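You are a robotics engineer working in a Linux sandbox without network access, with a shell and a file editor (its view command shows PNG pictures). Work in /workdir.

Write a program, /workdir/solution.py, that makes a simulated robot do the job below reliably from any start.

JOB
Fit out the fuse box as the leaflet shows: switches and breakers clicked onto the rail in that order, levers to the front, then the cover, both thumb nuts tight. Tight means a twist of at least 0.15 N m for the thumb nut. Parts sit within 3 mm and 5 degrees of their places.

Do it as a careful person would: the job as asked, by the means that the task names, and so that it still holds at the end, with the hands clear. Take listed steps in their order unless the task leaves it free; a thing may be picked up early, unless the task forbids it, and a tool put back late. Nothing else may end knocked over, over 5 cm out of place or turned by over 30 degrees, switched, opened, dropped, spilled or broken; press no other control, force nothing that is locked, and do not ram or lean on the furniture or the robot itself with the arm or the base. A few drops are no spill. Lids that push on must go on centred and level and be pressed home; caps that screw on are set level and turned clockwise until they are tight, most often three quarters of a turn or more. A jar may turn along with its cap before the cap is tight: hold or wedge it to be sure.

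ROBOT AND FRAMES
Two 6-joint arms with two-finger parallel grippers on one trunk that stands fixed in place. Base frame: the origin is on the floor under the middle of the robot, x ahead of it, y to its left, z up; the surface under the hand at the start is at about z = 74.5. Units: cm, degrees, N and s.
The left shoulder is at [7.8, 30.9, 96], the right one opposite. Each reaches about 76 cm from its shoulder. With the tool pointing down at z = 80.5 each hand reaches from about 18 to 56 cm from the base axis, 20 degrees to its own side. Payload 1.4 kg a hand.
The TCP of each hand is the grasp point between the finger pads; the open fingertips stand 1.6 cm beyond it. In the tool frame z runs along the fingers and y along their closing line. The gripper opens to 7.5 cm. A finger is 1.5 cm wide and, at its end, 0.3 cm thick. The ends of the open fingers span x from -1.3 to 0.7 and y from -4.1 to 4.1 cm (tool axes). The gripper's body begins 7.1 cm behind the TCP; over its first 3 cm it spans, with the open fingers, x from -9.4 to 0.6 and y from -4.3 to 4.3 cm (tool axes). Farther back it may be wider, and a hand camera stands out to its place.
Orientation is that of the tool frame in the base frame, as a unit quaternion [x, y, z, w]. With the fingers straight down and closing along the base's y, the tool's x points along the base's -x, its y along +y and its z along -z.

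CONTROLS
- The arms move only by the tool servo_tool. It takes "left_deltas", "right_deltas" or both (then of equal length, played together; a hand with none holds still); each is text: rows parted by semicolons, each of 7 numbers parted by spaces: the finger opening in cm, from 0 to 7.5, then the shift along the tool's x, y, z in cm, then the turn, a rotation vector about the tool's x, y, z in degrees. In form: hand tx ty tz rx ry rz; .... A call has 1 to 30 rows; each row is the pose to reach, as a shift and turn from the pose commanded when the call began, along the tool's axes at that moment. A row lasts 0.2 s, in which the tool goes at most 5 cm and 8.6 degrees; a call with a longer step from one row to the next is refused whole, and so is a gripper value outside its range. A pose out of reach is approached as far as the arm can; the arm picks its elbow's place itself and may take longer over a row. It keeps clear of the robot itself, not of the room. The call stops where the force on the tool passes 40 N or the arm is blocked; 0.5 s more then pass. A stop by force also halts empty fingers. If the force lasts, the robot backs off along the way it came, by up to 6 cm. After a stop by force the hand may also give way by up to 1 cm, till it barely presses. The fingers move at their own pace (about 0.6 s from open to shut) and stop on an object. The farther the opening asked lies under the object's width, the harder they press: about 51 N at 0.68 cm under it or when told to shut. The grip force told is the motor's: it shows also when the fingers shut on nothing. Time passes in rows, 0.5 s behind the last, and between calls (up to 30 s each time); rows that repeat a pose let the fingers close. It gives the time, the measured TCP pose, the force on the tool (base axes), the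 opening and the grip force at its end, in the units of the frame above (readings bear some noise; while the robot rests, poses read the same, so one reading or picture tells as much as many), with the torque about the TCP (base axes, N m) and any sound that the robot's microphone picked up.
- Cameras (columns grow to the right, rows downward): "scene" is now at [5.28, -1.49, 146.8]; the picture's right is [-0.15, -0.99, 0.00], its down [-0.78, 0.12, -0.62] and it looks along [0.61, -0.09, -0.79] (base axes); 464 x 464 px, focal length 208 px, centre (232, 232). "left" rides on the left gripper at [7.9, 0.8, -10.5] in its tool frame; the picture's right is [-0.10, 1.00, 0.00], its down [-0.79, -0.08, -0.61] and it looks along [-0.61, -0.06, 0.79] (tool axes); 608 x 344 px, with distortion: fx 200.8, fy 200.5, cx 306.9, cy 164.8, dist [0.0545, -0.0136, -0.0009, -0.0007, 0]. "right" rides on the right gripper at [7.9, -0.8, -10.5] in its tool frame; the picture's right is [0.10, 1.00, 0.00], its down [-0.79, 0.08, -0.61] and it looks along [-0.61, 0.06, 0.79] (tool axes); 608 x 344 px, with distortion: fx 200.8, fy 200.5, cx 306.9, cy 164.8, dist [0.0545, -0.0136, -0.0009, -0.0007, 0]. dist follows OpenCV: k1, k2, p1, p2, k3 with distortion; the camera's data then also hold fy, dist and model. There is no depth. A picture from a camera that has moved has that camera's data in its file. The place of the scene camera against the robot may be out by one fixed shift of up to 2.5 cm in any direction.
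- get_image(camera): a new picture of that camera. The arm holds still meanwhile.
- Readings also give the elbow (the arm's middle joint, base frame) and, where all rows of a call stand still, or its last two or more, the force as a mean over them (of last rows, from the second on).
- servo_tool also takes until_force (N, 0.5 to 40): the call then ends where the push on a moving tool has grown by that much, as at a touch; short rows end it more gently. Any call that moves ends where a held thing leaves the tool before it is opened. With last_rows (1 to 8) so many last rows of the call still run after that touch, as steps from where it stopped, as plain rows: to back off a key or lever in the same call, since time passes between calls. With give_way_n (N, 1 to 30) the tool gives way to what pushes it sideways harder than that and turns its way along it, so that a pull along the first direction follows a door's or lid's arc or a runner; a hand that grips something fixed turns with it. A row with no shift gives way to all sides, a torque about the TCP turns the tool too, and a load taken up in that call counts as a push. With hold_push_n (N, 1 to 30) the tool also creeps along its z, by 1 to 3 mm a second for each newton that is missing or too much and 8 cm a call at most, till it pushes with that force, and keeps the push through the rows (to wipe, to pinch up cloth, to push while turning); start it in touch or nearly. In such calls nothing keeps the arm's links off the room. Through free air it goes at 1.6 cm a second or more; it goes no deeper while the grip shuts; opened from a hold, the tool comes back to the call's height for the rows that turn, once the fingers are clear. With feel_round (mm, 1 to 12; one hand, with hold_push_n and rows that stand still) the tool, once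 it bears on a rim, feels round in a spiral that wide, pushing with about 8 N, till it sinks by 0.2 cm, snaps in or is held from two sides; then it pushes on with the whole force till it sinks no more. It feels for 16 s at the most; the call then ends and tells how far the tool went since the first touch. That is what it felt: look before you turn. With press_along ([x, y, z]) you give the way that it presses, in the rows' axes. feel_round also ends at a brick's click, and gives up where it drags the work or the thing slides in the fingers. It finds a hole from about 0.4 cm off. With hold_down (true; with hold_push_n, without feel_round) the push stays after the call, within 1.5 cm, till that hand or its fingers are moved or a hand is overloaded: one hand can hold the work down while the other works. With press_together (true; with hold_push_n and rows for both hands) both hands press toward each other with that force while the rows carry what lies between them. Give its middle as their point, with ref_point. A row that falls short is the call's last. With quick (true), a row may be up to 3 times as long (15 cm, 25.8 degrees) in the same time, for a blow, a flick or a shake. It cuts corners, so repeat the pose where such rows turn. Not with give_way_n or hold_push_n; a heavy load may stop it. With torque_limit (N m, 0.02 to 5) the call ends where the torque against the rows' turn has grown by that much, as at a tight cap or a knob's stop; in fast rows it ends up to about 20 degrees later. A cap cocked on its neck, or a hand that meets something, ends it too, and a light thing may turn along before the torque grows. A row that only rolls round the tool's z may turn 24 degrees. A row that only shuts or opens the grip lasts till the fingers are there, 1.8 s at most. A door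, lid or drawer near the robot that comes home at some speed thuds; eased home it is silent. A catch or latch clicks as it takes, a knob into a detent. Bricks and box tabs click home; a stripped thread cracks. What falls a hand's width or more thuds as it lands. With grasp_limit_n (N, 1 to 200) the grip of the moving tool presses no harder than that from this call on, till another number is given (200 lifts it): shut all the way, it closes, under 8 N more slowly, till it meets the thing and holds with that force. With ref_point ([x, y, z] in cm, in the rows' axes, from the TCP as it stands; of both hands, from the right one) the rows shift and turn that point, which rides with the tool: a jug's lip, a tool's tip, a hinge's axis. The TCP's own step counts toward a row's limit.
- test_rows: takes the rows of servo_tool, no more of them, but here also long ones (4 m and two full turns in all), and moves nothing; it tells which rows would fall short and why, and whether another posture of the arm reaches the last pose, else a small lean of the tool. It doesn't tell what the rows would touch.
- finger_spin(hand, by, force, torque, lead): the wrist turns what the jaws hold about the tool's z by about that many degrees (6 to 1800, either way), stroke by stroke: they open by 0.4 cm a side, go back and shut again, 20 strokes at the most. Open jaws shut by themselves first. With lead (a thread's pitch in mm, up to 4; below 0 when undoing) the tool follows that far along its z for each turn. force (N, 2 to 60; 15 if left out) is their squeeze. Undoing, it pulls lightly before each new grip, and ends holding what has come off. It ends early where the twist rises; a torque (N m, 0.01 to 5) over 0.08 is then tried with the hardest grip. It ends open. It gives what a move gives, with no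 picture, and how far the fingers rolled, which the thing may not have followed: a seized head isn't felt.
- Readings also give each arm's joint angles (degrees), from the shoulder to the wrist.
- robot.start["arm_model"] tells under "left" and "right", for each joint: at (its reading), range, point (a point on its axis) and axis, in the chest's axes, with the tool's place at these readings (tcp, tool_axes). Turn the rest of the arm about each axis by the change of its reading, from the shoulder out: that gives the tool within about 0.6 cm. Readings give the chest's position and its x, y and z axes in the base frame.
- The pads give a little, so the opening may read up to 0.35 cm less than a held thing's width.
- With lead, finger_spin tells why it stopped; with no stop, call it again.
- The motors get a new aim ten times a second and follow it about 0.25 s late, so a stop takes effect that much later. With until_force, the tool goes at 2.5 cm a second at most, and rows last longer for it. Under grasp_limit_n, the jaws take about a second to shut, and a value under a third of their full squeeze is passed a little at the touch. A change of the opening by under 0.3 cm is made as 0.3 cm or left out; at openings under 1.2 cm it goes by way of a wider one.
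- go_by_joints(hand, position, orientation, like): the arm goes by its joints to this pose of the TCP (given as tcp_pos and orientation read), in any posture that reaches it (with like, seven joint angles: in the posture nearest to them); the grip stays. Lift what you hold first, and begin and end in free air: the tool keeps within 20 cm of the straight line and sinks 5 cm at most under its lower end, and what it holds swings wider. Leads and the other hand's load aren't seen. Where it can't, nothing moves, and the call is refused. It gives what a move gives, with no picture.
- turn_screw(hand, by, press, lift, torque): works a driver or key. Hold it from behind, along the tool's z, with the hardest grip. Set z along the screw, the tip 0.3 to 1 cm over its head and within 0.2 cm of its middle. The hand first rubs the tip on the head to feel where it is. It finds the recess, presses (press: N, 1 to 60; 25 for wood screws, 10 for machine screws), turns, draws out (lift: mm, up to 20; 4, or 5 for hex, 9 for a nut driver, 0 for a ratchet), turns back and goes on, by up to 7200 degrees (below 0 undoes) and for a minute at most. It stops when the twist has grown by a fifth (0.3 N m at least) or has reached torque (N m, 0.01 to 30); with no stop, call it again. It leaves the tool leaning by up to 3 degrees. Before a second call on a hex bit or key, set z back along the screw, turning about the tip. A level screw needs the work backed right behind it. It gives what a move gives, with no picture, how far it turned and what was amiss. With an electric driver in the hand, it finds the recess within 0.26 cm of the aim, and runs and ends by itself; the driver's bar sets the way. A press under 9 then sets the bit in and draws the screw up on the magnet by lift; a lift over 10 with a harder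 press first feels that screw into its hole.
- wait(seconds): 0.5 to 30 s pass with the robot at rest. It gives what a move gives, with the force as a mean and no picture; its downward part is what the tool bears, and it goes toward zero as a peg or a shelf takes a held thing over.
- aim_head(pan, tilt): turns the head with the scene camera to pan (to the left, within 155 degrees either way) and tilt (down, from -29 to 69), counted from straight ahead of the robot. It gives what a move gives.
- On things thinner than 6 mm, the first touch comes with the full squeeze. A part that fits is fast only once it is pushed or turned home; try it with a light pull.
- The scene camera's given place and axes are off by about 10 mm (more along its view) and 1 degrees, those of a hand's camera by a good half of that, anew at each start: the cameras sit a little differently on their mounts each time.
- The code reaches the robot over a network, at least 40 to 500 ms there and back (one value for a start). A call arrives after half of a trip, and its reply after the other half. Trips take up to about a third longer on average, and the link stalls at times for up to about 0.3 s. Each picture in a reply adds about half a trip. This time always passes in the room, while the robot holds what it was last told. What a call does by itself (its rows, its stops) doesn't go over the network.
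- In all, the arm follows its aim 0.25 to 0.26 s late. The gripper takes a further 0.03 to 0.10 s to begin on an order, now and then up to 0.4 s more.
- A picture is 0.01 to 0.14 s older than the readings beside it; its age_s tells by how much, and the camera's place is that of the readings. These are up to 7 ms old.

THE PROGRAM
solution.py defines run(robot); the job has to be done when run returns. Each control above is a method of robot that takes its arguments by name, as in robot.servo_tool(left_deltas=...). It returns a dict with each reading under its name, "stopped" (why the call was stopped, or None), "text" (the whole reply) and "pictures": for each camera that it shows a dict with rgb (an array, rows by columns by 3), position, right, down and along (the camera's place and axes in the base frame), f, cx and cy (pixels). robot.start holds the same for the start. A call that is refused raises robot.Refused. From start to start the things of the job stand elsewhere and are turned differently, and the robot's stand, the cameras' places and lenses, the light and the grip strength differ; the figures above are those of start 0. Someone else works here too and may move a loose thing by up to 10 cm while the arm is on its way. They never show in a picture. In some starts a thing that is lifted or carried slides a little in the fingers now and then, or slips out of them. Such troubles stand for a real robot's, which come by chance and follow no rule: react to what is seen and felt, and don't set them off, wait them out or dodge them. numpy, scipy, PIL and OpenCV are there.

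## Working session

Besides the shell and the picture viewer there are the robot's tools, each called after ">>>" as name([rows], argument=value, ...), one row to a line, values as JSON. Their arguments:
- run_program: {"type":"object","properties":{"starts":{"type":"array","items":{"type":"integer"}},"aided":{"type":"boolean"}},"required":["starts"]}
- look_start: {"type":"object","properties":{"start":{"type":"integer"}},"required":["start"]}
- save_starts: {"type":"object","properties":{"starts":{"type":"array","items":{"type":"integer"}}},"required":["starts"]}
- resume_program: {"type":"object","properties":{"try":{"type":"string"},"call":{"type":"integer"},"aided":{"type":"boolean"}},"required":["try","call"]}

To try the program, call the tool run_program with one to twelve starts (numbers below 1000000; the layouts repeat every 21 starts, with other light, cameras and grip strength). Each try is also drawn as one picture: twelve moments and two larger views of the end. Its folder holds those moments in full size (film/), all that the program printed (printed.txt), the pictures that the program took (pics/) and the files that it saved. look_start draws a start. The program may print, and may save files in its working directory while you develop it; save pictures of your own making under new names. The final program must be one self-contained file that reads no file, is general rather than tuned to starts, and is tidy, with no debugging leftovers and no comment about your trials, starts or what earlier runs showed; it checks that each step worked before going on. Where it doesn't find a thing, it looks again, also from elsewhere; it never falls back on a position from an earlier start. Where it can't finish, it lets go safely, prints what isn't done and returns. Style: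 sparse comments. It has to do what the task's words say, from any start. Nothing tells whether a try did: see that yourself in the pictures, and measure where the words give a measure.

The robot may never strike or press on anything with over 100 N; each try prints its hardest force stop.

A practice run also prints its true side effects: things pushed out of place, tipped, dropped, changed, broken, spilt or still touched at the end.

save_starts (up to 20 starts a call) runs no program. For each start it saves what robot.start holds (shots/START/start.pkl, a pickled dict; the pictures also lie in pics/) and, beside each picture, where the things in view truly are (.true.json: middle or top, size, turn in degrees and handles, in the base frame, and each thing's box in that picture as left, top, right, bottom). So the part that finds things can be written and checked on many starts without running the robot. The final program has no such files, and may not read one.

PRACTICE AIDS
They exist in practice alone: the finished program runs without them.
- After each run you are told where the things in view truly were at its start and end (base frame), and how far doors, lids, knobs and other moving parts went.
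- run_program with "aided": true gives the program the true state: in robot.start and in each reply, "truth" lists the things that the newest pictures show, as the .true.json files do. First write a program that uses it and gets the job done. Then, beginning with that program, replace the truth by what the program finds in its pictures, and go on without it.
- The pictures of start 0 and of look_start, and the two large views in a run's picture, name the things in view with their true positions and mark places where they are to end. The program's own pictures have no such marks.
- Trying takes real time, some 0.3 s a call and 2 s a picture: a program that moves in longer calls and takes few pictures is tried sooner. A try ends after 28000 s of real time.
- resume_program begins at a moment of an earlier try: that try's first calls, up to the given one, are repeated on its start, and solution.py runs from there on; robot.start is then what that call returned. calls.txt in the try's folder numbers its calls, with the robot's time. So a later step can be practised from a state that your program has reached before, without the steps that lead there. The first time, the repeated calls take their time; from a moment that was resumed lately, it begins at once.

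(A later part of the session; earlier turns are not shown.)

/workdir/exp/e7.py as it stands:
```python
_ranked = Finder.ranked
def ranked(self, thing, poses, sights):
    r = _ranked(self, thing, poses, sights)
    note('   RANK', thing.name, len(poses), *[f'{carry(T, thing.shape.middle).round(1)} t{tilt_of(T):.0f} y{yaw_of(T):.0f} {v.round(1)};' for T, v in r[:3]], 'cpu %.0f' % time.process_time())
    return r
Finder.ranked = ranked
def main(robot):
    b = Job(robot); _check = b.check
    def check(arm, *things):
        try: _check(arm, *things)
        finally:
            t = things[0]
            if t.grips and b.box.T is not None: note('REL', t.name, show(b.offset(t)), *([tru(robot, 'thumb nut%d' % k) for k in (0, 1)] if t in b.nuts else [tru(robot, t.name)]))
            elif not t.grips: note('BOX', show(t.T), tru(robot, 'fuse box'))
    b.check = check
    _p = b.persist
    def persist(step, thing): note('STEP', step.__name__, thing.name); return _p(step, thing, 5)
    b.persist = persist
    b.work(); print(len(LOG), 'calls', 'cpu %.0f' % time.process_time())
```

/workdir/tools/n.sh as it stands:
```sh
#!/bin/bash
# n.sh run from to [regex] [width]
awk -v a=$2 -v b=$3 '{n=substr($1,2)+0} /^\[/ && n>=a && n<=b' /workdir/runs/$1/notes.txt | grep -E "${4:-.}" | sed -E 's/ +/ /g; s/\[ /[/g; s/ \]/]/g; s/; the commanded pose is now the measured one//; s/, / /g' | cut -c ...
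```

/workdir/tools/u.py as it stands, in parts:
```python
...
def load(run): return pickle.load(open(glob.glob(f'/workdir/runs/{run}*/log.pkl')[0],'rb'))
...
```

```bash
cd /workdir && tools/n.sh 012_start1 1 62 'RANK (fuse|cover|thumb|red|black)|servo l|SETB|fit fuse|BOX' 175 | head -70
```

```text
[1] servo l t=1.9 [21.29 51.14 97.02] F [-0.27 0.07 0.09] g 7.51 0.1 
[4] servo l t=7.8 [24.99 43.5 96.97] F [0.9 1.0 1.2] g 7.51 0.1 
[8] RANK fuse box 8 [49.4 -2.4 78.8] t1 y-2 [2.6]; cpu 12
[10] RANK fuse box 9 [49.3 -2.2 78.8] t1 y-1 [2.6 2.1]; [49.2 -4.7 78.8] t1 y-1 [0.2 0.2]; cpu 16
[10] fit fuse box q0.80/452/x0 at [49.13 -2.35 74.5 0. -0. -1.27] chg [-0.02 -0. -0.08 0.42 -0.54 -0.06] 0.0s
[14] servo l t=40.1 [42.63 47.13 90.54] F [-2.1 -0.3 -0.5] g 7.51 0.1 
[15] RANK cover 0 cpu 17
[16] servo l t=43.7 [43.45 46.25 90.78] F [0.1 -0.1 -0.5] g 7.51 0.1 
[17] RANK cover 0 cpu 22
[18] servo l t=51.2 [36.84 47.6 88.89] F [0.2 -0.1 0.4] g 7.51 0.1 
[19] RANK cover 0 cpu 23
[20] servo l t=55.1 [52.1 51.07 90.57] F [-3.3 -1.8 -0.3] g 7.51 0.1 
[21] RANK cover 0 cpu 23
[22] servo l t=60.0 [42.9 32.87 90.77] F [1.9 -0.6 -0.2] g 7.51 0.1 
[23] RANK cover 0 cpu 26
[24] servo l t=65.9 [27.29 49.62 90.34] F [0.7 -0.6 0.0] g 7.51 0.2 
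[25] RANK cover 0 cpu 26
[26] servo l t=69.5 [53.0 32.91 90.38] F [-4.0 -0.5 -1.1] g 7.51 0.0 
[27] RANK cover 0 cpu 30
[28] servo l t=76.5 [26.05 32.58 91.67] F [1.8 0.2 1.2] g 7.51 0.0 left hand out of reach approached as far as the arm can: row 8 (row 8: the arm would meet the robot's body; 
[29] RANK cover 0 cpu 31
[29] SETBACK not found: cover
[30] servo l t=79.2 [33.51 47.85 84.94] F [-0.6 -0.2 -0.2] g 7.51 0.0 
[31] RANK thumb nut 36 [43.1 55.1 76.6] t92 y-144 [0.4]; [44.2 47.4 77.] t78 y-11 [0.3]; [42.7 54.8 77.] t3 y-58 [0.2]; cpu 35
[31] RANK thumb nut 36 [43.1 55.1 76.6] t92 y-144 [0.4]; [44.2 47.4 77.] t78 y-11 [0.3]; [42.7 54.8 77.] t3 y-58 [0.2]; cpu 38
[32] servo l t=89.3 [42.43 55.57 84.74] F [-1.0 -1.0 -0.7] g 7.51 0.1 
[33] RANK thumb nut 15 [57. 52.6 75.7] t88 y-141 [0.5 0.1]; cpu 45
[33] RANK thumb nut 15 [57. 52.6 75.7] t88 y-141 [0.5 0.1]; cpu 51
[34] servo l t=105.0 [54.23 51.26 83.13] F [-3.7 -1.0 -0.8] g 7.51 0.1 
[35] RANK thumb nut 21 [75.9 58.8 76.] t167 y-166 [-0. -0. 0.2]; cpu 59
[35] RANK thumb nut 21 [75.9 58.8 76.] t167 y-166 [-0. -0. 0.2]; cpu 66
[36] servo l t=122.4 [68.57 55.58 81.31] F [-3.3 -0.4 0.7] g 7.51 0.0 
[37] RANK thumb nut 1 cpu 71
[37] RANK thumb nut 1 cpu 77
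[38] servo l t=138.3 [34.76 50.18 84.35] F [0.8 1.1 0.3] g 7.51 0.1 
[39] RANK thumb nut 3 [34.2 41.4 77.9] t48 y175 [-0. -0. -0. 0.1]; cpu 84
[39] RANK thumb nut 3 [34.2 41.4 77.9] t48 y175 [-0. -0. -0. 0.1]; cpu 91
[40] servo l t=156.1 [33.46 40.55 86.26] F [1.1 0.2 -0.5] g 7.51 0.0 
[41] RANK thumb nut 37 [37.5 34.6 76.7] t7 y-33 [-0. -0. -0. 0.1]; cpu 98
[41] RANK thumb nut 37 [37.5 34.6 76.7] t7 y-33 [-0. -0. -0. 0.1]; cpu 104
[42] servo l t=172.6 [34.24 33.35 90.24] F [1.3 -0.4 -0.8] g 7.51 0.0 
[43] RANK thumb nut 38 cpu 109
[43] RANK thumb nut 38 cpu 112
[44] servo l t=182.7 [24.37 47.5 89.35] F [1.4 0.1 0.1] g 7.51 0.2 
[45] RANK thumb nut 52 [44.9 58.8 76.4] t93 y39 [-0.7 -0.6 -0. 1.6]; [38.3 35.1 76.1] t78 y179 [-0. -0.1 -0.2 0.5]; cpu 117
[45] RANK thumb nut 52 [44.9 58.8 76.4] t93 y39 [-0.7 -0.6 -0. 1.6]; [38.3 35.1 76.1] t78 y179 [-0. -0.1 -0.2 0.5]; cpu 121
[45] SETBACK not found: thumb nut thumb nut
[46] servo l t=193.8 [24.75 44.52 96.31] F [-1.1 1.1 -1.0] g 7.51 0.0 
[47] SETBACK a pose is out of reach
[50] fit fuse box q0.85/557/x2 at [49.02 -2.03 74.5 0.01 0. 1.64] chg [-0.08 -0.46 0.16 0.09 0.02 0.22] 0.3s
[50] BOX [49.02 -2.03 74.5 0.01 0. 1.64] TRUE [0. 0. 4.3] yaw 0.0 tilt 0 box [49. -2.5] 0
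[50] SETBACK a pose is out of reach
[53] fit fuse box q0.84/565/x0 at [49.02 -2.01 74.5 0.01 0. 1.38] chg [0.02 0.11 0.01 -0.04 0.02 -0.03] 0.3s
[53] BOX [49.02 -2.01 74.5 0.01 0. 1.38] TRUE [0. 0. 4.3] yaw 0.0 tilt 0 box [49. -2.5] 0
[54] SETBACK a pose is out of reach
[57] fit fuse box q0.83/564/x0 at [49.05 -2.02 74.5 0.01 0. 1.41] chg [-0.09 -0.03 -0.02 0.02 -0.05 0.07] 0.2s
[57] BOX [49.05 -2.02 74.5 0.01 0. 1.41] TRUE [0. 0. 4.3] yaw 0.0 tilt 0 box [49. -2.5] 0
[57] SETBACK a pose is out of reach
[60] fit fuse box q0.84/564/x0 at [49.05 -2.03 74.5 0.01 0. 1.4] chg [0.02 0.01 -0.01 -0.01 0.02 0.02] 0.3s
[60] BOX [49.05 -2.03 74.5 0.01 0. 1.4] TRUE [0. 0. 4.3] yaw 0.0 tilt 0 box [49. -2.5] 0
[60] SETBACK a pose is out of reach
```

```bash
cd /workdir && tools/n.sh 012_start0 1 600 'STEP|SETB' 60 | tr '\n' ' '; echo; tools/n.sh 012_start0 380 600 'finge|REL thumb' 300 | sed -E "s/\{'hand[^}]*\}//; s/box \[[^]]*\] -?[0-9]+//g; s/yaw -?[0-9.]+ //g; s/the twist at the wrist rose to the//g; s/fingers rolled://" | cut -c1-135 | head -60
```

```text
[18] STEP fetch_box fuse box [51] STEP fit_breaker red part [102] STEP fit_breaker orange part [153] STEP fit_breaker purple part [182] STEP fit_breaker yellow part [211] STEP fit_breaker blue part [260] STEP fit_breaker black part [291] STEP fit_breaker green part [319] STEP fit_cover cover [351] STEP fit_nut thumb nut [438] SETBACK the nut did not run down its thread [460] STEP fit_nut thumb nut [549] STEP return_box fuse box 
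[380] finge r t=747.0 [37.5 -15.89 85.61] F [0.53 -0.33 0.0] g 7.47 0.0   630.0 | strokes: 5
[382] REL thumb nut [-0.05 -0.02 0.39 0.39 0.17 0.] TRUE [7.13 -43.58 2.3] tilt 0  TRUE [0.11 -11.8 9.2] tilt 0 
[387] finge r t=819.8 [37.41 -15.91 85.79] F [-0.15 -0.41 0.02] g 7.5 0.0   450.0 | strokes: 4
[389] REL thumb nut [-0.07 -0.02 0.33 0.47 0.21 -0.08] TRUE [7.13 -43.58 2.3] tilt 0  TRUE [0.11 -11.8 9.1] tilt 0 
[392] finge r t=886.6 [36.86 -16.19 85.34] F [0.26 -0.08 -1.18] g 3.69 0.0   720.0 | strokes: 6
[394] REL thumb nut [-0.1 -0.02 0.26 0.43 0.2 0.09] TRUE [7.13 -43.58 2.3] tilt 0  TRUE [0.11 -11.7 9.] tilt 0 
[398] finge r t=935.2 [37.33 -16.73 85.45] F [0.06 0.38 0.19] g 3.68 0.1   torque asked for  372.0 | strokes: 5 | stopped:  torque aske
[400] REL thumb nut [-0.1 -0.03 0.19 0.44 0.15 -0.05] TRUE [7.13 -43.58 2.3] tilt 0  TRUE [0.11 -11.7 8.9] tilt 0 
[405] finge r t=987.7 [38.06 -16.15 85.77] F [1.0 -0.46 -0.26] g 7.49 0.1   120.0 | strokes: 3
[407] REL thumb nut [-0.07 -0.02 0.13 0.37 0.1 0.16] TRUE [7.13 -43.68 2.3] tilt 0  TRUE [0.11 -11.8 8.9] tilt 0 
[412] finge r t=1041.5 [37.14 -16.47 85.02] F [-0.21 -0.12 0.17] g 5.67 0.1   torque asked for  140.0 | strokes: 5 | stopped:  torque a
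[414] REL thumb nut [-0.07 -0.02 0.09 0.38 0.09 0.19] TRUE [7.13 -43.68 2.3] tilt 0  TRUE [0.11 -11.8 8.9] tilt 0 
[419] finge r t=1117.2 [37.5 -16.76 85.62] F [0.12 -0.28 0.48] g 7.5 0.0   120.0 | strokes: 4
[421] REL thumb nut [-0.05 -0.02 0.06 0.38 0.12 0.03] TRUE [7.13 -43.68 2.3] tilt 0  TRUE [0.11 -11.8 8.9] tilt 0 
[424] finge r t=1151.5 [37.4 -16.57 85.2] F [-0.17 0.26 -0.26] g 5.6 0.1   torque asked for  48.0 | strokes: 2 | stopped:  torque asked
[426] REL thumb nut [-0.02 0. 0.03 0.36 0.14 -0.02] TRUE [7.13 -43.68 2.3] tilt 0  TRUE [0.11 -11.8 8.9] tilt 0 
[429] finge r t=1178.9 [37.22 -16.48 85.19] F [0.44 -0.01 -0.2] g 3.64 0.1   120.0 | strokes: 3
[431] REL thumb nut [-0.02 0. 0.01 0.35 0.17 -0.09] TRUE [7.13 -43.68 2.3] tilt 0  TRUE [0.11 -11.8 8.9] tilt 0 
[436] finge r t=1207.8 [37.26 -16.33 84.96] F [0.53 0.44 0.2] g 3.71 0.0   torque asked for  38.0 | strokes: 2 | stopped:  torque asked
[438] REL thumb nut [-0.01 -0.01 -0.01 0.34 0.18 0.11] TRUE [7.13 -43.68 2.3] tilt 0  TRUE [0.11 -11.8 8.9] tilt 0 
[448] REL thumb nut [-0.01 -0.01 -0.02 0.13 -0.17 -29.38] TRUE [7.13 -43.68 2.3] tilt 0  TRUE [0.11 -11.8 8.9] tilt 0 
[451] finge r t=1305.8 [36.77 -16.2 84.74] F [-0.57 0.21 0.56] g 7.47 0.0   torque asked for  157.0 | strokes: 5 | stopped:  torque ask
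[453] REL thumb nut [-0. -0.02 -0.03 0.13 -0.14 -29.1] TRUE [6.27 -43.8 2.3] tilt 0  TRUE [-0.19 -11.81 8.9] tilt 0 
[458] finge r t=1334.0 [37.45 -16.88 85.67] F [-0.54 0.12 -0.06] g 3.61 0.0   torque asked for  54.0 | strokes: 2 | stopped:  torque as
[460] REL thumb nut [0.02 0. -0.06 0.13 -0.1 -29.24] TRUE [6.27 -43.8 2.3] tilt 0  TRUE [-0.19 -11.81 8.9] tilt 0 
[463] REL thumb nut [6.92 -55.97 -6.8 0.2 -0.14 -28.59] TRUE [6.27 -43.8 2.3] tilt 0  TRUE [-0.19 -11.81 8.9] tilt 0 
[466] REL thumb nut [6.86 -56. -6.81 0.23 -0.15 -28.6] TRUE [6.27 -43.8 2.3] tilt 0  TRUE [-0.19 -11.81 8.9] tilt 0 
[471] REL thumb nut [6.75 -55.83 -4.87 0.56 0.23 -28.32] TRUE [6.26 -43.7 4.2] tilt 0  TRUE [-0.19 -11.81 8.9] tilt 0 
[474] REL thumb nut [-0.52 -0.43 3.98 -0.48 0.49 0.3] TRUE [-0.5 11.39 12.8] tilt 1  TRUE [-0.19 -11.81 8.9] tilt 0 
[478] REL thumb nut [-0.05 0.03 1.78 -0.03 -0.13 0.25] TRUE [-0.01 11.8 10.7] tilt 0  TRUE [-0.19 -11.81 8.9] tilt 0 
[483] REL thumb nut [-0.02 -0.06 1.49 -0.09 -0.04 0.23] TRUE [-0. 11.7 10.3] tilt 0  TRUE [-0.19 -11.81 8.9] tilt 0 
[485] REL thumb nut [0.01 0.01 0.48 -0.13 0.2 -0.13] TRUE [0.19 11.81 9.4] tilt 0  TRUE [-0.09 -11.8 8.9] tilt 0 
[489] REL thumb nut [0.07 -0.04 0.42 0.31 0.4 -0.16] TRUE [0.19 11.81 9.4] tilt 0  TRUE [-0.09 -11.8 8.9] tilt 0 
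[492] REL thumb nut [0.12 -0.06 0.3 0.27 0.26 -0.4] TRUE [0.19 11.81 9.4] tilt 0  TRUE [-0.09 -11.8 8.9] tilt 0 
[495] finge l t=1450.7 [37.77 4.44 84.31] F [-0.27 -0.06 -0.14] g 3.71 0.0   720.0 | strokes: 6
[497] REL thumb nut [0.11 -0.08 0.18 0.3 0.41 -0.28] TRUE [0.19 11.81 9.2] tilt 0  TRUE [-0.09 -11.8 8.9] tilt 0 
[501] finge l t=1512.8 [37.67 4.59 84.01] F [0.73 -0.44 -0.23] g 3.69 0.1   720.0 | strokes: 6
[503] REL thumb nut [0.1 -0.06 0.09 0.37 0.44 -0.22] TRUE [0.09 11.8 9.1] tilt 0  TRUE [-0.19 -11.81 8.9] tilt 0 
[508] finge l t=1575.3 [37.62 4.58 84.25] F [0.09 -0.1 -0.59] g 3.71 0.0   720.0 | strokes: 6
[510] REL thumb nut [0.08 -0.03 0. 0.31 0.44 -0.16] TRUE [0.09 11.8 8.9] tilt 0  TRUE [-0.19 -11.81 8.9] tilt 0 
[513] finge l t=1629.3 [37.67 4.62 84.61] F [-0.09 0.46 0.13] g 7.49 0.0   torque asked for  152.0 | strokes: 4 | stopped:  torque aske
[515] REL thumb nut [0.1 -0.05 -0.06 0.29 0.44 -0.14] TRUE [-0.11 11.8 8.9] tilt 0  TRUE [0.01 -11.81 8.9] tilt 0 
[520] finge l t=1661.6 [37.31 4.43 84.45] F [-0.25 0.13 -0.04] g 3.61 0.1   120.0 | strokes: 3
[522] REL thumb nut [0.11 -0.06 -0.12 0.3 0.45 -0.35] TRUE [-0.11 11.8 8.9] tilt 0  TRUE [0.01 -11.81 8.9] tilt 0 
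[527] finge l t=1691.9 [37.59 4.36 84.65] F [0.29 -0.21 -0.02] g 3.61 0.0   torque asked for  62.0 | strokes: 2 | stopped:  torque aske
[529] REL thumb nut [0.12 -0.07 -0.16 0.33 0.43 -0.41] TRUE [-0.11 11.8 8.9] tilt 0  TRUE [0.01 -11.81 8.9] tilt 0 
[533] finge l t=1759.3 [37.41 4.46 84.62] F [-0.14 0.14 -0.06] g 7.49 0.1   120.0 | strokes: 5
[535] REL thumb nut [0.13 -0.08 -0.2 0.35 0.47 -0.42] TRUE [-0.11 11.8 8.9] tilt 0  TRUE [0.01 -11.81 8.9] tilt 0 
[540] finge l t=1810.5 [37.71 4.62 84.7] F [0.7 -0.48 0.1] g 5.69 0.1   torque asked for  103.0 | strokes: 5 | stopped:  torque asked f
[542] REL thumb nut [0.15 -0.09 -0.22 0.35 0.45 -0.24] TRUE [-0.11 11.8 8.9] tilt 0  TRUE [0.01 -11.81 8.9] tilt 0 
[547] finge l t=1883.2 [37.47 4.89 84.54] F [0.5 0.5 0.46] g 7.46 0.1   torque asked for  100.0 | strokes: 5 | stopped:  torque asked f
[549] REL thumb nut [0.16 -0.09 -0.24 0.36 0.43 -0.19] TRUE [-0.11 11.8 8.9] tilt 0  TRUE [0.01 -11.81 8.9] tilt 0 
```

```bash
cd /workdir && cat > /tmp/c.py <<'E'
import pickle,sys
for r in sys.argv[1:]:
  d=pickle.load(open(f'runs/{r}/log.pkl','rb'));last=None
  for i,e in enumerate(d['log']):
    if e['tag']=='finger_spin': last=e;continue
    if last and e['tag']=='get_image':
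        h=last['kw']['hand'];p=last['r'][h+'_tcp_pos']
        n=min([t for t in e['r']['truth'] if t['name']=='thumb nut'],key=lambda t:abs(t['centre'][1]-p[1]))
        print(h[0],last['r'].get('fingers rolled'),'STOP' if last['r']['stopped'] else '',n['yaw'],end=' | ');keys=last['r'].keys();last=None
  print()
print(keys)
E
python3 /tmp/c.py 012_start0 010_start7
```

```text
r 630.0  -89.0 | r 450.0  -178.0 | r 720.0  -173.0 | r 372.0 STOP 169.0 | r 120.0  168.0 | r 140.0 STOP 168.0 | r 120.0  164.0 | r 48.0 STOP 163.0 | r 120.0  162.0 | r 38.0 STOP 162.0 | r 157.0 STOP 160.0 | r 54.0 STOP 160.0 | l 720.0  -60.0 | l 720.0  -53.0 | l 720.0  -47.0 | l 152.0 STOP -75.0 | l 120.0  -76.0 | l 62.0 STOP -76.0 | l 120.0  -77.0 | l 103.0 STOP -78.0 | l 100.0 STOP -81.0 | 
r 360.0  -90.0 | r 360.0  -86.0 | r 990.0  4.0 | r 461.0 STOP -106.0 | l 360.0  -91.0 | l 360.0  -88.0 | l 640.0  -1.0 | l 540.0  -180.0 | l 281.0 STOP -107.0 | 
dict_keys(['stopped', 'text', 'clock', 'left_tcp_pos', 'left_orientation', 'left_force', 'left_mean force', 'left_wrist_torque', 'left_grip_width', 'left_grasp_force', 'left_joint angles', 'left_elbow', 'right_tcp_pos', 'right_orientation', 'right_force', 'right_mean force', 'right_wrist_torque', 'right_grip_width', 'right_grasp_force', 'right_joint angles', 'right_elbow', 'chest position', 'chest axes', 'head pan, tilt', 'fingers rolled', 'strokes', 'truth', 'pictures'])
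```

```bash
cd /workdir && wc -l src/*.py exp/lib.py exp/e7.py && cat src/a_geom.py src/b_shape.py src/c_models.py
```

```text
   91 src/a_geom.py
  109 src/b_shape.py
   78 src/c_models.py
   65 src/d_grips.py
  201 src/d_view.py
   57 src/e_hand.py
   76 src/f_belief.py
  178 src/g_arm.py
   88 src/h_see.py
   61 src/i_move.py
  166 src/i_search.py
  109 src/j_plan.py
  112 src/k_handle.py
  270 src/m_job.py
   83 exp/lib.py
   19 exp/e7.py
 1763 total
"""Fits out the fuse box: switches and breakers, cover, thumb nuts. Lengths are in cm."""
import contextlib
import functools
import itertools

import cv2
import numpy as np
from scipy.linalg import block_diag
from scipy.spatial.transform import Rotation

X, Y, Z = np.eye(3)
DEG = np.pi / 180
TABLE_Z = 74.5


class Setback(Exception):
    """A step went otherwise than planned."""


# ---------------------------------------------------------------- poses

def unit(v):
    return v / (np.linalg.norm(v, axis=-1, keepdims=True) + 1e-12)


def pose(turn=None, place=(0, 0, 0)):
    T = np.eye(4)
    if turn is not None:
        T[:3, :3] = turn
    T[:3, 3] = place
    return T


def rot(vector):
    return cv2.Rodrigues(np.asarray(vector, float))[0]


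def rotvec(turn):
    return Rotation.from_matrix(turn).as_rotvec()


def shift(x=0.0, y=0.0, z=0.0):
    return pose(None, (x, y, z))


def spin(axis, degrees, about=(0, 0, 0)):
    turn = rot(np.asarray(axis) * degrees * DEG)
    return pose(turn, about - turn @ about)


def inv(T):
    return pose(T[:3, :3].T, -T[:3, :3].T @ T[:3, 3])


def carry(T, points):
    return np.asarray(points, float) @ T[:3, :3].T + T[:3, 3]


def carry_each(poses, points):
    return points @ poses[:, :3, :3].transpose(0, 2, 1) + poses[:, None, :3, 3]


def nudged(T, step):
    """T shifted by step[:3] and turned about its own origin by step[3:], in the outer axes."""
    return pose(rot(step[3:]) @ T[:3, :3], T[:3, 3] + step[:3])


def gap(T, goal):
    return np.r_[goal[:3, 3] - T[:3, 3], rotvec(goal[:3, :3] @ T[:3, :3].T)]


def apart(T, goal):
    step = gap(T, goal)
    return np.linalg.norm(step[:3]), np.linalg.norm(step[3:]) / DEG


def yaw_of(T):
    return np.arctan2(T[1, 0] - T[0, 1], T[0, 0] + T[1, 1]) / DEG


def tilt_of(T):
    return np.arccos(np.clip(T[2, 2], -1, 1)) / DEG


def standing(x, y, z, yaw=0.0):
    return shift(x, y, z) @ spin(Z, yaw)


def pointing(yaw=0.0, lean=0.0):
    """A tool that points down, its fingers swung away from the camera by lean."""
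    return spin(Z, yaw) @ spin(Y, 180 - lean)


# ---------------------------------------------------------------- solid models

class Shape:
    """Blocks and upright cylinders, each given as (x range, y range, z range, colour, is round)."""

    def __init__(self, solids, spacing=0.45):
        self.solids = solids
        spans = np.sort(np.array([s[:3] for s in solids], float), axis=2)
        self.lo, self.hi = spans[:, :, 0], spans[:, :, 1]
        self.colour = np.array([s[3] for s in solids], float)
        self.round = np.array([len(s) > 4 for s in solids])
        self.spacing, self.coarseness = spacing, np.sqrt(spacing / 0.45)
        marks = [m for i in range(len(solids)) for m in self._fixed_marks(i)]
        self.marks = np.array(marks)
        self.skin = self.points(self.marks)
        self.middle = (self.lo.min(0) + self.hi.max(0)) / 2

    def _steps(self, length):
        n = max(1, int(round(length / self.spacing / (1 + length / 25))))
        return (np.arange(n) + 0.5) / n

    def _fixed_marks(self, i):
        """Rows of: solid, place within its bounds (0 to 1), direction of the edge."""
        size = self.hi[i] - self.lo[i]
        levels = (1,) if size[2] < 0.05 else (0, 1)
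        if self.round[i]:
            for a, w in itertools.product(2 * np.pi * self._steps(max(2.8, np.pi * size[0])), levels):
                yield i, 0.5 + np.cos(a) / 2, 0.5 + np.sin(a) / 2, w, -np.sin(a), np.cos(a), 0
            return
        for side, w in itertools.product((0, 1), levels):
            yield from ((i, t, side, w, 1, 0, 0) for t in self._steps(size[0]))
            yield from ((i, side, t, w, 0, 1, 0) for t in self._steps(size[1]))
            if size[2] > 0.35:
                yield from ((i, side, w, t, 0, 0, 1) for t in self._steps(size[2]))

    def marks_from(self, eye):
        marks = [self.marks]
        for i in np.flatnonzero(self.round & (self.hi[:, 2] - self.lo[:, 2] > 0.35)):
            size = self.hi[i] - self.lo[i]
            to = (eye - self.lo[i] - size / 2)[:2]
            half = np.arccos(min(1.0, size[0] / 2 / (np.linalg.norm(to) + 1e-9)))
            for a in np.arctan2(to[1], to[0]) + np.array([-half, half]):
                marks.append([(i, 0.5 + np.cos(a) / 2, 0.5 + np.sin(a) / 2, t, 0, 0, 1)
                              for t in self._steps(size[2])])
        return np.vstack(marks)

    def points(self, marks):
        i = marks[:, 0].astype(int)
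        return self.lo[i] + marks[:, 1:4] * (self.hi[i] - self.lo[i])

    def joined(self, other, offset):
        moved = [(*np.add(solid[:3], np.array(offset)[:, None]), *solid[3:]) for solid in other.solids]
        return Shape(self.solids + moved, self.spacing)

    def distance(self, points, most):
        """Signed distance of points from the shape, told up to most."""
        found = np.full(len(points), float(most))
        near = np.flatnonzero(((points > self.lo.min(0) - most) & (points < self.hi.max(0) + most)).all(1))
        for lo, hi, is_round in zip(self.lo, self.hi, self.round):
            if len(near) and hi[2] - lo[2] > 0.03:
                off, half = np.abs(points[near] - (lo + hi) / 2), (hi - lo) / 2
                out = np.c_[np.hypot(off[:, 0], off[:, 1]), off[:, 2]] - half[1:] if is_round else off - half
                away = np.linalg.norm(np.maximum(out, 0), axis=1) + np.minimum(out.max(1), 0)
                found[near] = np.minimum(found[near], away)
        return found

    def cast(self, eye, rays):
        """For each ray: how far along it the first solid lies, that solid, and the face's axis."""
        n = len(rays)
        depth, solid, face = np.full(n, np.inf), np.zeros(n, int), np.zeros(n, int)
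        slope = 1 / np.where(np.abs(rays) < 1e-9, 1e-9, rays)
        a, b = (self.lo.min(0) - eye) * slope, (self.hi.max(0) - eye) * slope
        some = np.flatnonzero(np.minimum(a, b).max(1) <= np.maximum(a, b).min(1))
        if not len(some):
            return depth, solid, face
        rays, slope = rays[some], slope[some].T[:, :, None].astype(np.float32)
        a = (self.lo - eye).T[:, None].astype(np.float32) * slope
        b = (self.hi - eye).T[:, None].astype(np.float32) * slope
        near, far = np.minimum(a, b), np.maximum(a, b)
        r = self.round
        if r.any():
            off = eye[:2] - (self.lo[r, :2] + self.hi[r, :2]) / 2
            square = (rays[:, :2] ** 2).sum(1)[:, None] + 1e-12
            mid = -rays[:, :2] @ off.T / square
            rest = mid ** 2 - ((off ** 2).sum(1) - (self.hi[r, 0] - self.lo[r, 0]) ** 2 / 4) / square
            half = np.where(rest > 0, np.sqrt(np.abs(rest)), -1)
            near[:2, :, r], far[:2, :, r] = mid - half, mid + half
        enter = near.max(0)
        enter[(enter > far.min(0)) | (enter <= 0)] = np.inf
        first, each = enter.argmin(1), np.arange(len(some))
        depth[some], solid[some], face[some] = enter[each, first], first, near[:, each, first].argmax(0)
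        return depth, solid, face


def cast_all(bodies, rays, favour=0.0):
    """Depth, colour and face normal along camera rays; bodies are (shape, pose in the camera).

    The first body still shows where it has sunk by favour into another.
    """
    depth = np.full(len(rays), 1e4)
    colour, normal = np.tile(np.array(TABLE, float), (len(rays), 1)), np.zeros((len(rays), 3))
    for k, (shape, T) in enumerate(bodies):
        t, solid, face = shape.cast(inv(T)[:3, 3], rays @ T[:3, :3])
        t += favour * (k > 0)
        hit = t < depth
        depth[hit], colour[hit], normal[hit] = t[hit], shape.colour[solid[hit]], T[:3, :3].T[face[hit]]
    return depth, colour, normal


# ---------------------------------------------------------------- the parts
# Origins lie under the middle; x points to the back (away from the levers), y to the left.

TABLE, WHITE, WOOD, DARK = (125, 125, 125), (160, 158, 153), (165, 135, 95), (50, 50, 52)
GREY, STEEL, BRASS, BLACK = (85, 85, 88), (150, 150, 152), (150, 112, 40), (35, 35, 35)
TINTS = {"red": (185, 50, 45), "orange": (215, 120, 40), "purple": (130, 70, 165), "yellow": (210, 175, 40),
         "blue": (45, 90, 175), "black": (50, 50, 50), "green": (50, 150, 75)}
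WIDTHS = {name: 3.6 if name in ("red", "orange") else 1.8 for name in TINTS}
LEAFLET_ORDER = ("red", "orange", "purple", "yellow", "blue", "black", "green")

SHOULDER, NOSE, HALF_NOSE, GROOVE = 4.82, 6.43, 2.25, 0.45
RAIL_TOP, RIM, STUD_TOP, STUD_Y = 2.52, 7.07, 8.5, 11.8
PLATE, BAR_X, BAR_TOP = 0.3, 4.47, 1.9
COVER_ON_BOARD = (2, 0, 2.1)
KNURL, NUT_RADIUS = 2.2, 1.18


def span(half, middle=0.0):
    return middle - half, middle + half


def disc(x, y, radius, heights, colour):
    return span(radius, x), span(radius, y), heights, colour, True


def slot_y(name):
    before = sum(WIDTHS[other] for other in LEAFLET_ORDER[:LEAFLET_ORDER.index(name)])
    return sum(WIDTHS.values()) / 2 - before - WIDTHS[name] / 2


def box_shape():
    solids = [(span(9), span(15), (0, 1.5), WOOD), (span(7.2), span(13.2), (1.5, 1.8), WHITE),
              (span(1.75), span(9.5), (RAIL_TOP - 0.04, RAIL_TOP), STEEL)]
    solids += [(span(0.25), span(0.6, 2.5 * k), span(0.01, RAIL_TOP), DARK) for k in range(-3, 4)]
    for k, tint in ((1, (30, 90, 45)), (-1, (27, 54, 105))):
        solids += [(span(0.15, 7.35 * k), span(13.5), (1.5, RIM), WHITE),
                   (span(7.2), span(0.15, 13.35 * k), (1.5, RIM), WHITE),
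                   (span(2.07), (8.18 * k, 8.95 * k), (RAIL_TOP, 4.5), GREY),
                   disc(0, STUD_Y * k, 0.7, (1.8, RIM), WHITE), disc(0, STUD_Y * k, 0.2, (RIM, STUD_TOP), STEEL),
                   ((5.74, 6.98), (k, 9 * k), (1.8, 2.7), tint), ((6.1, 6.98), (1.35 * k, 8.55 * k), (2.7, 3.12), BRASS)]
    return Shape(solids)


def cover_shape():
    plate, face = (0, PLATE), span(0.01, PLATE)
    solids = [(span(0.6, BAR_X), span(5.95), (PLATE, BAR_TOP), GREY), (span(0.6, -6), span(4.5), face, (200, 180, 70))]
    solids += [((-3.48, -2.9), span(WIDTHS[name] / 2 - 0.11, slot_y(name)), face, TINTS[name]) for name in TINTS]
    for k in (1, -1):
        solids += [((2.34 * k, 7.5 * k), span(13.5), plate, WHITE), (span(2.34), (8.23 * k, 13.5 * k), plate, WHITE),
                   disc(0, STUD_Y * k, 0.3, face, DARK)]
    return Shape(solids)


def breaker_shape(name):
    half = WIDTHS[name] / 2 - 0.06
    solids = [(span(4.1), span(half), (GROOVE, SHOULDER), WHITE), (span(HALF_NOSE), span(half), (SHOULDER, NOSE), WHITE),
              ((-1.5, -0.7), span(half - 0.16), (NOSE, 7.2), TINTS[name]),
              ((0.96, 2.12), span(half - 0.04), span(0.01, NOSE), TINTS[name])]
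    for k in (1, -1):
        solids.append(((1.8 * k, 4.1 * k), span(half), (0, GROOVE), WHITE))
        solids += [disc(3.2 * k, y, 0.3, span(0.01, SHOULDER), DARK) for y in ((-0.9, 0.9) if half > 1 else (0,))]
    return Shape(solids)


def nut_shape():
    return Shape([disc(0, 0, NUT_RADIUS, (1.6, 2.68), BLACK), disc(0, 0, 1, (1.38, 2.88), BLACK),
                  disc(0, 0, 0.78, (0, 1.38), BLACK)], spacing=0.12)


def breaker_board_shape():
    return Shape([(span(11), span(11), (0, 0.7), WOOD)]
                 + [(span(1.72, x), span(10.5), (0.7, 1.6), WOOD) for x in (-5.8, 5.8)])


def cover_board_shape():
    return Shape([(span(10), span(14.5), (0, 0.9), WOOD)])
```

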